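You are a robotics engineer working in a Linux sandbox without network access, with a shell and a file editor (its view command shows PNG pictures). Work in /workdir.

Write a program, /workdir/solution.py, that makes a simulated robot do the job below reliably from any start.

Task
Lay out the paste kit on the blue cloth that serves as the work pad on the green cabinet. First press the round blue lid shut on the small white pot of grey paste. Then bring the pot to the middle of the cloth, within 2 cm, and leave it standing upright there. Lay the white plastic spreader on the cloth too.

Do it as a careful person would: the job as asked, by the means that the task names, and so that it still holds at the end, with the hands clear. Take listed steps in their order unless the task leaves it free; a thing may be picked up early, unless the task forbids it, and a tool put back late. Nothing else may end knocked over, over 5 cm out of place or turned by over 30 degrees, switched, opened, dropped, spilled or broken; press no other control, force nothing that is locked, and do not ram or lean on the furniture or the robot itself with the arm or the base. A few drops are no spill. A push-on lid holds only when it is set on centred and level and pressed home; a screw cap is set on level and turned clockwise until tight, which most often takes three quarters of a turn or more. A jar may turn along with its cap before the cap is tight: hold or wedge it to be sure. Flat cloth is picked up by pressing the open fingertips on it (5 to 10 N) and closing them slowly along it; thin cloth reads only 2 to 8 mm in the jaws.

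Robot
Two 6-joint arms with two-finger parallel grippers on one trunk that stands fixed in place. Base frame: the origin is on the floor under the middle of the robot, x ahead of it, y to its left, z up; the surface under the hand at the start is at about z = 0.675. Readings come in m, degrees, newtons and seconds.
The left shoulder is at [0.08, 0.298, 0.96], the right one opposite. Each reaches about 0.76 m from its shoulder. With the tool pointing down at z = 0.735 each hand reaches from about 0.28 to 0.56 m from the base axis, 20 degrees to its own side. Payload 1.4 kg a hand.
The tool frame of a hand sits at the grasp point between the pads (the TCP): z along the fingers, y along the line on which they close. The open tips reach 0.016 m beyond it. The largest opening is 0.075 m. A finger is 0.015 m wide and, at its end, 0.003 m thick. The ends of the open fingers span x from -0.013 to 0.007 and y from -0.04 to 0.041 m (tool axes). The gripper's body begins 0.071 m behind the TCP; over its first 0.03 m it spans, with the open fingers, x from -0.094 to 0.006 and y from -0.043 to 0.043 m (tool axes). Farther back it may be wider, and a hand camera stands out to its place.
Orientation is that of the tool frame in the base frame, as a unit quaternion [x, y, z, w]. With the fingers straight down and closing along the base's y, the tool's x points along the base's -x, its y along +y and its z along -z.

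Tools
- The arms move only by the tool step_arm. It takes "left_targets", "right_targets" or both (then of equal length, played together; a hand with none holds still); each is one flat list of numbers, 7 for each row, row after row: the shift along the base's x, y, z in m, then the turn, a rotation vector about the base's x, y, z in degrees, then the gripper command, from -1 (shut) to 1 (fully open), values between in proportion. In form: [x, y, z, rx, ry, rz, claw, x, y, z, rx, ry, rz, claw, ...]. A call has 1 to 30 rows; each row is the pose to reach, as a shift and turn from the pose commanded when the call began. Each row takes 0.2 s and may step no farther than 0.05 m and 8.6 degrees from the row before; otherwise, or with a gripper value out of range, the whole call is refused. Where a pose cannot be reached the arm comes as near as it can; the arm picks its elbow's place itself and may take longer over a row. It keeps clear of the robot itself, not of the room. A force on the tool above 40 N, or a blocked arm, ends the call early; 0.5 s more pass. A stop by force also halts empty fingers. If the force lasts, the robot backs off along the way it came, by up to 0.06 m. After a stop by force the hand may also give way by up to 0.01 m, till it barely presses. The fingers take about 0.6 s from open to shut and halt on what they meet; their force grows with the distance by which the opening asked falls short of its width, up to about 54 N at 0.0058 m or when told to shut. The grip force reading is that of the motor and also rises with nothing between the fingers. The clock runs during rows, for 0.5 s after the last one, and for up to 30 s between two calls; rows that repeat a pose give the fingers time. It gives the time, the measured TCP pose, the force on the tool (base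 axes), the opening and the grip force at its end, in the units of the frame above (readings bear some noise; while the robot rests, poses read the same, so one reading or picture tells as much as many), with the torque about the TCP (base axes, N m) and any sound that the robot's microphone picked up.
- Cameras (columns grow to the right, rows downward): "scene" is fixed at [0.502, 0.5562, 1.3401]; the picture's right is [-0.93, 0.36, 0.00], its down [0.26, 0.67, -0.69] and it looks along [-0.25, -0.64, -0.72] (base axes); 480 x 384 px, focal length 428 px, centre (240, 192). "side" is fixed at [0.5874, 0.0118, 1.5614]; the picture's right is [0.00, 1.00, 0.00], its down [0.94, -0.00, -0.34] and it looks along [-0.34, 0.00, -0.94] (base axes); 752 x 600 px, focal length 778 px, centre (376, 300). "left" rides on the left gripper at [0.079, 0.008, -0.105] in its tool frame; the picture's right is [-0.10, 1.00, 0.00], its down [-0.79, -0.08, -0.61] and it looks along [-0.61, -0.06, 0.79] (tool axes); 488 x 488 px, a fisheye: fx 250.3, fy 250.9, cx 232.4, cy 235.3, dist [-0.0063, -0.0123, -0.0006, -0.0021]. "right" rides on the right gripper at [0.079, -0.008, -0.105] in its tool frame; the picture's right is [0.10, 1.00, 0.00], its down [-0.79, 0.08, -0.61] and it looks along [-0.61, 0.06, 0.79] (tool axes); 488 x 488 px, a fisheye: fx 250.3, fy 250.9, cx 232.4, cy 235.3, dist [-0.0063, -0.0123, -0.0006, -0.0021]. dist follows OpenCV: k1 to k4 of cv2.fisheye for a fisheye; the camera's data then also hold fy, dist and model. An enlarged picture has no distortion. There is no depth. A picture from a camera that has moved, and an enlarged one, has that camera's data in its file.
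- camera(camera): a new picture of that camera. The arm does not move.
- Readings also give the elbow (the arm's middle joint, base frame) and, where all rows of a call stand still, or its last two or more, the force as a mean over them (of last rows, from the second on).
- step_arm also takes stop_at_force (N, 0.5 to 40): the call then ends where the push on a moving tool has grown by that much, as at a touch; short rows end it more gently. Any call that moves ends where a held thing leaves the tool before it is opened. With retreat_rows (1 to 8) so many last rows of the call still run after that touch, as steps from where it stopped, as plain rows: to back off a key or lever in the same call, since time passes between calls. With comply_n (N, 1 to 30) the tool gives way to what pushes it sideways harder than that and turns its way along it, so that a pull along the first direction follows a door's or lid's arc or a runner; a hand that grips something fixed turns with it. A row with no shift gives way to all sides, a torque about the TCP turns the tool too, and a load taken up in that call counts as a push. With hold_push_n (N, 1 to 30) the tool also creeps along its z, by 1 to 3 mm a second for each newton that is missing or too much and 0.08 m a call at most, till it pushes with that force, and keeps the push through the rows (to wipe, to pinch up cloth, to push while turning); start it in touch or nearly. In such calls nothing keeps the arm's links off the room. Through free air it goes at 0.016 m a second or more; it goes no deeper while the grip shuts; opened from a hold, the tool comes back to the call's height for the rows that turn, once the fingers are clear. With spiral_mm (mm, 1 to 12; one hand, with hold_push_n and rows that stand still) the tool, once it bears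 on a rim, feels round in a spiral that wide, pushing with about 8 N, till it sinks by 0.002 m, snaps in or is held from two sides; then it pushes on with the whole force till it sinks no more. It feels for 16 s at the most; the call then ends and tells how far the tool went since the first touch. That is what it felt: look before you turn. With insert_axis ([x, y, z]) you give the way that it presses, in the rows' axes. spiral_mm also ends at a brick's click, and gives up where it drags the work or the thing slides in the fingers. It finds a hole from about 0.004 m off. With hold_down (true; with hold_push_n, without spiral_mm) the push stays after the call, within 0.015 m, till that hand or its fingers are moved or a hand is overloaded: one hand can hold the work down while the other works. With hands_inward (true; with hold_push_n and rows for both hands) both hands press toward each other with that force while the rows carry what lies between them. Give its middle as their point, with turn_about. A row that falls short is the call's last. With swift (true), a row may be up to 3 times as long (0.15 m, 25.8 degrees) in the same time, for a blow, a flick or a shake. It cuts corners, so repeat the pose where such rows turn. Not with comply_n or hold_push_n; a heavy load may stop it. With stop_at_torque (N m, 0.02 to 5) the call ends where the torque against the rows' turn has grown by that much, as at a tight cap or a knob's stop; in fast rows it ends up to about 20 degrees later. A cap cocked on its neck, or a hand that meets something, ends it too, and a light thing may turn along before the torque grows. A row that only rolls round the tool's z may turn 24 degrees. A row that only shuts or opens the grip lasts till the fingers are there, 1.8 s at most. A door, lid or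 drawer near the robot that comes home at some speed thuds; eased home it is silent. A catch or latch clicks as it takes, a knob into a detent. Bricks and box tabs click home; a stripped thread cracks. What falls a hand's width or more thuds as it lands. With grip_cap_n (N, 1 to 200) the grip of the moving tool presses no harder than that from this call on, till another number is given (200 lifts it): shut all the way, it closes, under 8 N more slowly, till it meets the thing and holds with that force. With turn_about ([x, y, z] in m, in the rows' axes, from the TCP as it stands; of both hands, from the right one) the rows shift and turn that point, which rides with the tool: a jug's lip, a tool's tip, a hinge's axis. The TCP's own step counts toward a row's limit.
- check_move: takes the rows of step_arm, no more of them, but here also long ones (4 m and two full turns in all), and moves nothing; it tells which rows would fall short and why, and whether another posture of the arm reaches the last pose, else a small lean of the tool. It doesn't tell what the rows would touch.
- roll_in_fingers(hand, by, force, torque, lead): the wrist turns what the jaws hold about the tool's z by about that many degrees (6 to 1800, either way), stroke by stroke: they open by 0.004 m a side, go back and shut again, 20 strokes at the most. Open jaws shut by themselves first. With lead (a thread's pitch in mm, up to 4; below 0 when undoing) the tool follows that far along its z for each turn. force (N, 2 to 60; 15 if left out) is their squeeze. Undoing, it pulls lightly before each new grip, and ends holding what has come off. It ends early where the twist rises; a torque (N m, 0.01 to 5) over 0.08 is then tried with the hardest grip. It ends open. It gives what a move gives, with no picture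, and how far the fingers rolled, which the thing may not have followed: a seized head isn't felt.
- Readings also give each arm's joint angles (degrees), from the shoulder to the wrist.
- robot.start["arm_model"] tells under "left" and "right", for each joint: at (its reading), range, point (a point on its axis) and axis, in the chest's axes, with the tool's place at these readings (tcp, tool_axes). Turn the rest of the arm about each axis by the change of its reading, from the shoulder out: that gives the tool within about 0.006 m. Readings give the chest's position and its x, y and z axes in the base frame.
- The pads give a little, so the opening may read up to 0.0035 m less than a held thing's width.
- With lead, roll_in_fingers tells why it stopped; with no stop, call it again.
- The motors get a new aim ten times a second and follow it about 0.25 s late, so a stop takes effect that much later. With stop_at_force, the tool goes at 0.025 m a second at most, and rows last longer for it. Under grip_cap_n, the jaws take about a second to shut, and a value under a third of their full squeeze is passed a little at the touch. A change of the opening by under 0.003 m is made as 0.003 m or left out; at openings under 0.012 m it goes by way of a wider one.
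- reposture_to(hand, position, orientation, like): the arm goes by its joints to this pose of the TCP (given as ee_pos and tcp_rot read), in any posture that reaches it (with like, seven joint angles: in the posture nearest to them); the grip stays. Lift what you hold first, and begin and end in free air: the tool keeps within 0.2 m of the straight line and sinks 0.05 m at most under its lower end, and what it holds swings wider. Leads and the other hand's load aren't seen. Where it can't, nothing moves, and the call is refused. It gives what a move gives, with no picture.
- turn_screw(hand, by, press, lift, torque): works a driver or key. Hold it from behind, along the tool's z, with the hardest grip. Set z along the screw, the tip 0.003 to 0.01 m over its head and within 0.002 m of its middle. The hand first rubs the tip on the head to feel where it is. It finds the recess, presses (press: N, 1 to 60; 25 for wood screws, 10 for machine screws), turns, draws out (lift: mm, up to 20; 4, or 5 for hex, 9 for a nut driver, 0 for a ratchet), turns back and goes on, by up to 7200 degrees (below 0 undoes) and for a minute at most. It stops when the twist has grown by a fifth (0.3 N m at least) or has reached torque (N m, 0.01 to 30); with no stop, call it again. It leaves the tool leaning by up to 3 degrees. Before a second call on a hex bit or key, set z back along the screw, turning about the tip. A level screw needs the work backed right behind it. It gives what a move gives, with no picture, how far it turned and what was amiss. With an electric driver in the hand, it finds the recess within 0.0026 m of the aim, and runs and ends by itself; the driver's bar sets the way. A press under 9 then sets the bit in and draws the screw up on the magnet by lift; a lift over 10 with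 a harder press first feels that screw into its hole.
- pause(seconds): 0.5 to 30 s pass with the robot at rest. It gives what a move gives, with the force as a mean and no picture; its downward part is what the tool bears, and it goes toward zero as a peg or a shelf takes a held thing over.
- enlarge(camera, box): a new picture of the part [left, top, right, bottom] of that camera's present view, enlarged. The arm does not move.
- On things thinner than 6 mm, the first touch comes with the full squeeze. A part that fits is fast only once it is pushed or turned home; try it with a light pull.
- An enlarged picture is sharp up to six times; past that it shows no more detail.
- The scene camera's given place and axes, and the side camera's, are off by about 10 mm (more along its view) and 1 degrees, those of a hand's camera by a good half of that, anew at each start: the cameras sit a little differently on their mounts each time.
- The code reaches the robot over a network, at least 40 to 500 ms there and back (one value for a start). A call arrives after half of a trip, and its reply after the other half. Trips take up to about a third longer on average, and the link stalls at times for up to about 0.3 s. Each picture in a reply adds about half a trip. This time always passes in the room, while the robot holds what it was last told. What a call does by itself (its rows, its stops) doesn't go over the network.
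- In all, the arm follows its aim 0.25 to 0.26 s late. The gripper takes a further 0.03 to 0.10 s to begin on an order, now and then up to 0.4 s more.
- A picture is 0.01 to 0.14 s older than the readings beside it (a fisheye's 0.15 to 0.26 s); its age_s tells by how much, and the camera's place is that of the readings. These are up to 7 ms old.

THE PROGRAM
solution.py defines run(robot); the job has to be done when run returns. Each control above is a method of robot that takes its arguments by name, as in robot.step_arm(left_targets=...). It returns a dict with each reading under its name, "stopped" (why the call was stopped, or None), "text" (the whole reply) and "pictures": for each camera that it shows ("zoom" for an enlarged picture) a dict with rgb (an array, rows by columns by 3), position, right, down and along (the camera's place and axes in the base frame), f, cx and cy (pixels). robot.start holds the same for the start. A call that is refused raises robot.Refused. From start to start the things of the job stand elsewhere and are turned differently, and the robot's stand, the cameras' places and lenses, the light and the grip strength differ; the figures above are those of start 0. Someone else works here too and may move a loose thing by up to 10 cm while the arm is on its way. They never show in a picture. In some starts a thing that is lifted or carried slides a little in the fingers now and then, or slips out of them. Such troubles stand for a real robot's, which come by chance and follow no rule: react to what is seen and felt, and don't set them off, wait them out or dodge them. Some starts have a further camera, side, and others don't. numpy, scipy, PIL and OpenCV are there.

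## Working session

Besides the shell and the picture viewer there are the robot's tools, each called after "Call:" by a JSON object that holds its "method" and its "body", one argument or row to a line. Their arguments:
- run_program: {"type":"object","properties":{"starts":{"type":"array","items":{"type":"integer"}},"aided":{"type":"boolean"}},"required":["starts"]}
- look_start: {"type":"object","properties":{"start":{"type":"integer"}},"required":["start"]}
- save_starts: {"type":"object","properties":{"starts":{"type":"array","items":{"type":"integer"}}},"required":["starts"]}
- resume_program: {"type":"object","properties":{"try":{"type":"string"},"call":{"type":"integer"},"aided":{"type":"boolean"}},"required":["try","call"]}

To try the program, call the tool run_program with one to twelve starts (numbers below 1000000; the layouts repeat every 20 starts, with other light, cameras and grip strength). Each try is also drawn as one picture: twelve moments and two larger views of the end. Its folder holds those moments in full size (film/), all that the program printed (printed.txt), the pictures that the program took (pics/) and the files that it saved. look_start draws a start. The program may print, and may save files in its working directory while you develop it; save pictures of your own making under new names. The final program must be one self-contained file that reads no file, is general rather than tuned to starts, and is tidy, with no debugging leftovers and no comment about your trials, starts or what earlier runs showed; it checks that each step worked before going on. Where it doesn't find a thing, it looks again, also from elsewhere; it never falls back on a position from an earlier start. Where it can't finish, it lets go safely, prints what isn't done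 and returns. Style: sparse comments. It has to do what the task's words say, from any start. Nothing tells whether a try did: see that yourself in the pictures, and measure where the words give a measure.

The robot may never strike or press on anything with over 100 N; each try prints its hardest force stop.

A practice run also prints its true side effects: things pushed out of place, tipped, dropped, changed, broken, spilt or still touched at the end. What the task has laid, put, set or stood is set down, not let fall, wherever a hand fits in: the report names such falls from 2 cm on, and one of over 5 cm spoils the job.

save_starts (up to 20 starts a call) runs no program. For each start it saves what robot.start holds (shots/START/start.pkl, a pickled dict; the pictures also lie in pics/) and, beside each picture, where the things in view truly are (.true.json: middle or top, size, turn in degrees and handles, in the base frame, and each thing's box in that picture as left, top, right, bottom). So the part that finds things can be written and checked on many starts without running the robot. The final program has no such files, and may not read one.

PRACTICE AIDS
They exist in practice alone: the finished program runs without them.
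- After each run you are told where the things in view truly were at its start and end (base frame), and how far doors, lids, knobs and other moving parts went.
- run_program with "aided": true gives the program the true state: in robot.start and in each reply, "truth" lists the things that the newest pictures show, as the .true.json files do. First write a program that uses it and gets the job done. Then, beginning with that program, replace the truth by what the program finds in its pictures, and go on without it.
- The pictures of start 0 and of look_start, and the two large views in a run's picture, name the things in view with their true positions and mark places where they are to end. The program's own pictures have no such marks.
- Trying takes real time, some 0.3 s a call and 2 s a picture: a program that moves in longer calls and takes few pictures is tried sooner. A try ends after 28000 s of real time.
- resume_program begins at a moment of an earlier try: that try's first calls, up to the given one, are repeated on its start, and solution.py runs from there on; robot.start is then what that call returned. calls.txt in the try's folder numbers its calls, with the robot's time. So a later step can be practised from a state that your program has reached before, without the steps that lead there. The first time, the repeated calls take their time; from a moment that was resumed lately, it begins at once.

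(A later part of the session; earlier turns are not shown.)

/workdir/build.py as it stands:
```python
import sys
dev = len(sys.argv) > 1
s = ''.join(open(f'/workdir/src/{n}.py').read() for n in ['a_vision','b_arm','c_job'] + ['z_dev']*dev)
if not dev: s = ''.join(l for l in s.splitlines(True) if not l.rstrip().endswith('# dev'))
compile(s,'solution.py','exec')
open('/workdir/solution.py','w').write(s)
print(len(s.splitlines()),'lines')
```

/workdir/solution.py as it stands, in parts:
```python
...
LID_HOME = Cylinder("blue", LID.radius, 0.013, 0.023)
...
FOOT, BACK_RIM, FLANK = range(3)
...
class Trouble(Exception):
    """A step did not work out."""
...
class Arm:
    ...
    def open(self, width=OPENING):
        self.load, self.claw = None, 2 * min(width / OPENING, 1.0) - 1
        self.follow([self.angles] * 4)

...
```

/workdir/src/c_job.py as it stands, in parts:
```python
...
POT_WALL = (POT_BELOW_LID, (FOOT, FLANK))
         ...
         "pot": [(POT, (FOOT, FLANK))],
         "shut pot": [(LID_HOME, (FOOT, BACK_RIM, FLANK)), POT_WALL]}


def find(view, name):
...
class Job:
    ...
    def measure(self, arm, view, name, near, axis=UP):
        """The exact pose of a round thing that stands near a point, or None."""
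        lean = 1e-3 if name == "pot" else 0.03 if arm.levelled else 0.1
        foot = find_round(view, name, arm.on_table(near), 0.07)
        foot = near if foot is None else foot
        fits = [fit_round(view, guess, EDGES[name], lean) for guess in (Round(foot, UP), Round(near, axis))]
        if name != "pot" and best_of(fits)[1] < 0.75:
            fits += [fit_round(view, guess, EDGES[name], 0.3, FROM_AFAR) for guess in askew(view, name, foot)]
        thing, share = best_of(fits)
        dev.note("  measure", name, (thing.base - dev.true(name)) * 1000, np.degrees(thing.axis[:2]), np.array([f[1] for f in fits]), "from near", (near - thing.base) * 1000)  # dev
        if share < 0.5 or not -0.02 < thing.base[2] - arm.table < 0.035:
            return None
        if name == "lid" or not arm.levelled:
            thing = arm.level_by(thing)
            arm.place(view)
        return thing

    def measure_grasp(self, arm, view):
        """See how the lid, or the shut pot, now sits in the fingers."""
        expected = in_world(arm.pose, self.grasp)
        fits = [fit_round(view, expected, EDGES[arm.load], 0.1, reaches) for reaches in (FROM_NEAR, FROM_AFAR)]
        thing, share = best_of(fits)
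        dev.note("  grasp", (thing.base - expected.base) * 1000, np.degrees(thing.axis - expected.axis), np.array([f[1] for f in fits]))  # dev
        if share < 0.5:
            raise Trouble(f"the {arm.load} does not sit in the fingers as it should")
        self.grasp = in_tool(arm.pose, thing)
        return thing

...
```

```bash
cd /workdir && cat src/b_arm.py
```

```text
# ---------------------------------------------------------------- arms

Pose = namedtuple("Pose", "at axes")

OPENING = 0.075
TIP = np.array([0.004, 0.0, 0.015])
LEAST_PITCH, MOST_PITCH, FAR_PITCH = 15, 33, 47
JOINT_PLAY = np.radians([0.13, 0.7, 0.3, 0.3, 0.22, 0.18])
LOW_MARGIN, HIGH_MARGIN = np.radians([[5, 5, 35, 5, 5, 5], [5, 5, 12, 5, 5, 5]])
MOST_LEAD = np.radians([1.0, 2.0, 2.0, 2.0, 1.5, 1.5])
JOINT_STIFFNESS = np.array([80, 80, 80, 10, 10, 10])


def tool_axes(yaw, pitch):
    """Fingers down and pitched toward `yaw`, closing across it."""
    return turn(UP, yaw) @ turn([0, 1, 0], 180 - pitch)


def shifted(pose, shift):
    return Pose(pose.at + shift, pose.axes)


def in_world(pose, thing):
    return Round(pose.at + pose.axes @ thing.base, pose.axes @ thing.axis)


def in_tool(pose, thing):
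    return Round((thing.base - pose.at) @ pose.axes, thing.axis @ pose.axes)


class Chain:
    """An arm's kinematics."""

    def __init__(self, model, chest):
        self.joints = np.linalg.norm(model["axis"], axis=1) > 0.5
        self.zero = np.radians(model["at"])[self.joints]
        self.low, self.high = np.radians(model["range"])[self.joints].T
        self.points = np.array(model["point"])[self.joints] + chest
        self.axes = unit(np.array(model["axis"])[self.joints])
        self.tool = Pose(np.array(model["tcp"]) + chest, Rotation.from_matrix(model["tool_axes"]).as_matrix().T)

    def forward(self, q):
        """The tool's pose and its Jacobian."""
        turns = Rotation.from_rotvec(self.axes * (q - self.zero)[:, None]).as_matrix()
        rotation, shift, axes, points = np.eye(3), np.zeros(3), [], []
        for axis, point, joint_turn in zip(self.axes, self.points, turns):
            axes.append(rotation @ axis)
            points.append(rotation @ point + shift)
            rotation = rotation @ joint_turn
            shift = points[-1] - rotation @ point
        at = rotation @ self.tool.at + shift
        return Pose(at, rotation @ self.tool.axes), np.hstack([np.cross(axes, at - np.array(points)), axes]).T

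    def solve(self, goal, q):
        """Joint angles for a pose, or None."""
        for _ in range(40):
            pose, jacobian = self.forward(q)
            miss = np.r_[goal.at - pose.at, rotvec(goal.axes @ pose.axes.T)]
            if np.abs(miss).max() < 1e-6:
                return q
            step = np.linalg.solve(jacobian.T @ jacobian + 1e-5 * np.eye(6), jacobian.T @ miss)
            q = np.clip(q + step * min(1.0, 0.4 / np.abs(step).max()), self.low, self.high)
        return None


class Arm:
    """One arm with its hand camera. Poses are the readings with the hand's true lean put in."""

    def __init__(self, robot, side):
        self.robot, self.side = robot, side
        self.chain = Chain(robot.start["arm_model"][side], np.array(robot.start["chest position"]))
        self.lean, self.table, self.levelled = np.eye(3), TABLE, False
        self.mount, self.mounts = np.zeros(3), []
        self.play, self.lead = np.zeros(6), np.zeros(6)
        self.push, self.pushed_at = 0.0, TIP
        self.claw, self.parked = 1.0, False
        self.load, self.load_width, self.snapped = None, None, False
        self.take_in(robot.start)
        self.aim = self.angles
        view = View(robot.start["pictures"][side])
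        at, axes = self.read
        self.camera = Pose((view.pos - at) @ axes, view.axes @ axes)
        self.light = view.light
        self.box = [int(v) for v in np.tile(view.project(at + axes @ TIP), 2) + [-105, -130, 105, 80]]

    def take_in(self, reply):
        def value(name):
            return reply[f"{self.side}_{name}"]

        self.read = Pose(np.array(value("ee_pos")), Rotation.from_quat(value("tcp_rot")).as_matrix())
        self.angles = np.radians(value("joint angles"))[self.chain.joints]
        self.width = value("grip_width")
        self.force = np.array(value("wrist_force"))  # dev

    def outward(self, point):
        return unit(flat(point - self.chain.points[0]))

    def distance(self, point):
        return span(point - self.chain.points[0])

    def bearing(self, point):
        return heading(self.outward(point))

    def on_table(self, point):
        return flat(point) + UP * self.table

    def lean_at(self, point):
        swing = turn(UP, self.bearing(point))
        return swing @ self.lean @ swing.T

    @property
    def pose(self):
        return Pose(self.read.at, self.lean_at(self.read.at) @ self.read.axes)

    @property
    def tip(self):
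        return self.pose.at + self.pose.axes @ TIP

    @property
    def height(self):
        return self.tip[2] - self.table

    def as_read(self, pose):
        return Pose(pose.at, self.lean_at(pose.at).T @ pose.axes)

    def tip_at(self, point, pitch, yaw=None):
        axes = tool_axes(self.bearing(point) if yaw is None else yaw, pitch)
        return Pose(point - axes @ TIP, axes)

    def reaches(self, pose):
        q = self.chain.solve(self.as_read(pose), self.chain.zero)
        return q is not None and np.all((q > self.chain.low + LOW_MARGIN) & (q < self.chain.high - HIGH_MARGIN))

    def pitch_for(self, *points, most=MOST_PITCH):
        """The least pitch of the hand that reaches all of these points, or else the most."""
        pitches = range(LEAST_PITCH, most, 2)
        return next((p for p in pitches if all(self.reaches(self.tip_at(point, p)) for point in points)), most)

    def toward(self, point, pitch):
        """The point, or as far toward it as the hand gets at this pitch."""
        steps = (point - self.outward(point) * back for back in np.arange(0, 0.2, 0.005))
        return next((step for step in steps if self.reaches(self.tip_at(step, pitch))), point)

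    def follow(self, path, rubbing=True, **options):
        """Play a path of joint angles; a joint that turns is led by the play that its friction takes."""
        while len(path) > 1:
            origin, _ = self.chain.forward(path[0] + self.play)
            rows = []
            for before, q in zip(path, path[1:31]):
                if rubbing:
                    self.play = np.clip(self.play + 8 * (q - before), -JOINT_PLAY, JOINT_PLAY)
                pose, _ = self.chain.forward(q + self.play)
                rows += [*(pose.at - origin.at), *np.degrees(rotvec(pose.axes @ origin.axes.T)), self.claw]
            path = path[30:]
            self.parked = False
            reply = self.robot.step_arm(**{f"{self.side}_targets": [float(v) for v in rows]}, **options)
            self.take_in(reply)
            self.snapped |= any("heard" in line and "snap" in line for line in reply["text"].splitlines())
            if reply["stopped"]:
                self.aim, self.play, self.lead, self.push = self.angles, np.zeros(6), np.zeros(6), 0.0
            if self.load and self.width < 0.5 * self.load_width:
                name, self.load = self.load, None
                raise Trouble(f"the {name} slipped out of the fingers")
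            if reply["stopped"]:
                raise Trouble(reply["stopped"])

    def move(self, goal, pace=0.024, gain=0.5):
        """Go straight to the goal, by `pace` a row, making up for a share (`gain`) of the last miss."""
        if self.push:
            self.press(self.pushed_at, 0.0)
        reached = self.chain.solve(self.read, self.angles)
        lead = self.lead + gain * (self.aim - (self.angles if reached is None else reached))
        lead = np.clip(lead, -MOST_LEAD, MOST_LEAD)
        q, self.lead = self.aim + self.lead - lead, lead
        start, goal = self.chain.forward(q)[0], self.as_read(goal)
        twist = rotvec(goal.axes @ start.axes.T)
        count = int(max(np.linalg.norm(goal.at - start.at), 0.3 * np.linalg.norm(twist)) / pace) + 1
        path = []
        for share in np.linspace(0, 1, count + 1):
            axes = Rotation.from_rotvec(share * twist).as_matrix() @ start.axes
            q = self.chain.solve(Pose(start.at + share * (goal.at - start.at), axes), q)
            if q is None:
                raise Trouble("the place is out of reach")
            path.append(q)
        self.aim = q
        self.follow(path + [q])

    def settle(self, goal, within=0.0015, pace=0.006):
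        """Move, and correct till the hand is there; False if it is held up, and then it stops pushing."""
        leads = []
        for _ in range(5):
            self.move(goal, pace)
            dev.note("  settle", _ + 1, (self.pose.at - goal.at) * 1000, np.degrees(rotvec(self.pose.axes @ goal.axes.T)), "lead", np.degrees(self.lead))  # dev
            leads.append(self.lead)
            if np.linalg.norm(self.pose.at - goal.at) < within:
                return True
        if self.pose.at[2] - goal.at[2] > 0.001:
            self.aim, self.lead = self.aim + self.lead - leads[0], leads[0]
            self.move(Pose(np.r_[goal.at[:2], self.pose.at[2]], goal.axes), pace, gain=0)
            dev.note("  unwound", (self.pose.at - goal.at) * 1000)  # dev
        return False

    def lower(self, goal):
        """Go down to the goal, or a little past it, till something bears the hand; then ease off."""
        rest = self.pose.at[2] - goal.at[2]
        for height in np.arange(rest - 0.008, -0.025, -0.004):
            self.move(shifted(goal, UP * height), 0.003, gain=0)
            before, rest = rest, self.pose.at[2] - goal.at[2]
            dev.note("  lower", height * 1000, (self.pose.at - goal.at) * 1000)  # dev
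            if before - rest < 0.002 and rest - height > (0.005 if rest < 0.006 else 0.012):
                self.move(shifted(goal, UP * (rest - 0.002)), 0.003, gain=0)
                dev.note("  eased", (self.pose.at - goal.at) * 1000)  # dev
                return
        raise Trouble("nothing was felt under the hand")

    def press(self, point, force):
        """Press straight down at a point of the tool by winding up the soft joints; False if the arm gives out."""
        pose, jacobian = self.chain.forward(self.aim)
        down = -self.lean_at(pose.at).T @ UP
        give = jacobian.T @ np.r_[down, np.cross(pose.axes @ point, down)] / JOINT_STIFFNESS
        forces = np.linspace(self.push, force, int(abs(force - self.push) / 1.5) + 2)
        self.push, self.pushed_at = force, point
        try:
            self.follow([self.aim + give * f for f in forces], rubbing=False)
        except Trouble:
            if not self.load:
                raise
            return False
        return True

    def open(self, width=OPENING):
        self.load, self.claw = None, 2 * min(width / OPENING, 1.0) - 1
        self.follow([self.angles] * 4)

    def grip(self, name, width, force):
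        self.claw = -1.0
        self.follow([self.angles] * 5, grip_cap_n=force)
        dev.note("  grip", self.width)  # dev
        if abs(self.width - width) > 0.006:
            raise Trouble(f"the fingers missed the {name}")
        self.load, self.load_width = name, self.width

    def rise(self, height):
        """Lift the fingertips to this height over the table, if they are lower."""
        if self.push:
            self.press(self.pushed_at, 0.0)
        goal = shifted(self.pose, UP * (height - self.height))
        for _ in range(4):
            if self.height < height - 0.006:
                self.move(goal, 0.01)
                dev.note("  rise", _ + 1, (self.height - height) * 1000)  # dev

    def stand_off(self, inward=-5, distance=0.26):
        """Hold the empty hand high, swung by so many degrees toward the robot's middle."""
        shoulder = self.chain.points[0]
        self.rise(0.07)
        point = flat(shoulder) + distance * level_vector(-inward * np.sign(shoulder[1])) + UP * (TABLE + 0.24)
        self.move(self.tip_at(point, 0))

    def park(self):
        if not self.parked and not self.load:
            self.stand_off()
            self.parked = True

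    def look(self, close=True):
        if close:
            picture = self.robot.enlarge(camera=self.side, box=self.box)["pictures"]["zoom"]
        else:
            picture = self.robot.camera(camera=self.side)["pictures"][self.side]
        view = View(picture, self.light)
        axes = view.axes.T @ self.camera.axes
        self.read = Pose(view.pos - axes @ self.camera.at, axes)
        self.place(view)
        if close and self.width > 0.06 and self.height > 0.03:
            self.sight_fingertips(view)
        return view

    def place(self, view):
        at, axes = self.pose
        view.pos, view.axes = at + axes @ (self.camera.at + self.mount), self.camera.axes @ axes.T
        view.table = self.table

    def sight_fingertips(self, view):
        """Tell where the camera truly sits on the hand from where it sees the open fingers."""
        axes, middle = self.pose.axes, self.tip
        gap = axes[:, 1] * (self.width + 0.003)
        rays = [sight_fingertip(view, middle + s * gap / 2, axes[:, 2]) for s in (1, -1)]
        if any(ray is None for ray in rays):
            dev.note("  tips not seen")  # dev
            return
        pair = np.stack([rays[0], -rays[1]], 1)
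        depths = np.linalg.lstsq(pair, gap, rcond=None)[0]
        mount = self.mount + (middle - view.pos - depths @ rays / 2) @ axes
        dev.note("  tips", mount * 1000, np.linalg.norm(pair @ depths - gap) * 1000)  # dev
        if np.linalg.norm(pair @ depths - gap) < 0.0025 and np.linalg.norm(mount) < 0.018:
            self.mounts.append(mount)
            self.mount = np.median(self.mounts, 0)
            self.place(view)

    def level_by(self, thing):
        """Learn the hand's lean and the table's height from a round thing that stands on the table."""
        at, fix = self.pose.at, upright(thing.axis)
        base = at + fix @ (thing.base - at)
        most_tilt, most_step = (2, 0.010) if self.levelled else (12, 0.025)
        if angle(thing.axis, UP) > most_tilt or abs(base[2] - self.table) > most_step:
            return thing
        swing = turn(UP, self.bearing(at))
        self.lean = swing.T @ fix @ swing @ self.lean
        self.table, self.levelled = base[2], True
        return Round(base, UP)
```

```bash
cd /workdir && cp -r src src_v4 && python3 - <<'E'
p='/workdir/src/c_job.py'
s=open(p).read()
s=s.replace('''         "shut pot": [(LID_HOME, (FOOT, BACK_RIM, FLANK)), POT_WALL]}
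''','''         "shut pot": [(LID_HOME, (FOOT, BACK_RIM, FLANK)), POT_WALL]}
LEAST_SHARE = {"lid": 0.5, "pot": 0.5, "shut pot": 0.4}
''')
a='''        if share < 0.5 or not -0.02 < thing.base[2] - arm.table < 0.035:'''
assert s.count(a)==1
s=s.replace(a,'''        if share < LEAST_SHARE[name] or not -0.02 < thing.base[2] - arm.table < 0.035:''')
a='''        if share < 0.5:
            raise Trouble(f"the {arm.load} does not sit'''
assert s.count(a)==1
s=s.replace(a,'''        if share < LEAST_SHARE[arm.load]:
            raise Trouble(f"the {arm.load} does not sit''')
open(p,'w').write(s)
E
grep -n "measure_grasp" src/c_job.py; python3 build.py && grep -n "dev\b" solution.py; grep -n "open(" solution.py | grep -v "arm.open\|def open"; awk 'length>116' solution.py | wc -l; python3 -m pyflakes solution.py 2>&1 | head; python3 -c "import solution; print('ok')"; md5sum solution.py
```

```text
128:    def measure_grasp(self, arm, view):
289:            self.measure_grasp(arm, view)
321:        lid = self.measure_grasp(arm, view)
346:        lid = self.measure_grasp(arm, view)
376:            self.measure_grasp(arm, arm.look())
1102 lines
0
python3.13: No module named pyflakes
ok
28252f55f1c3db2f4ce40dd177b14abb  solution.py
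```

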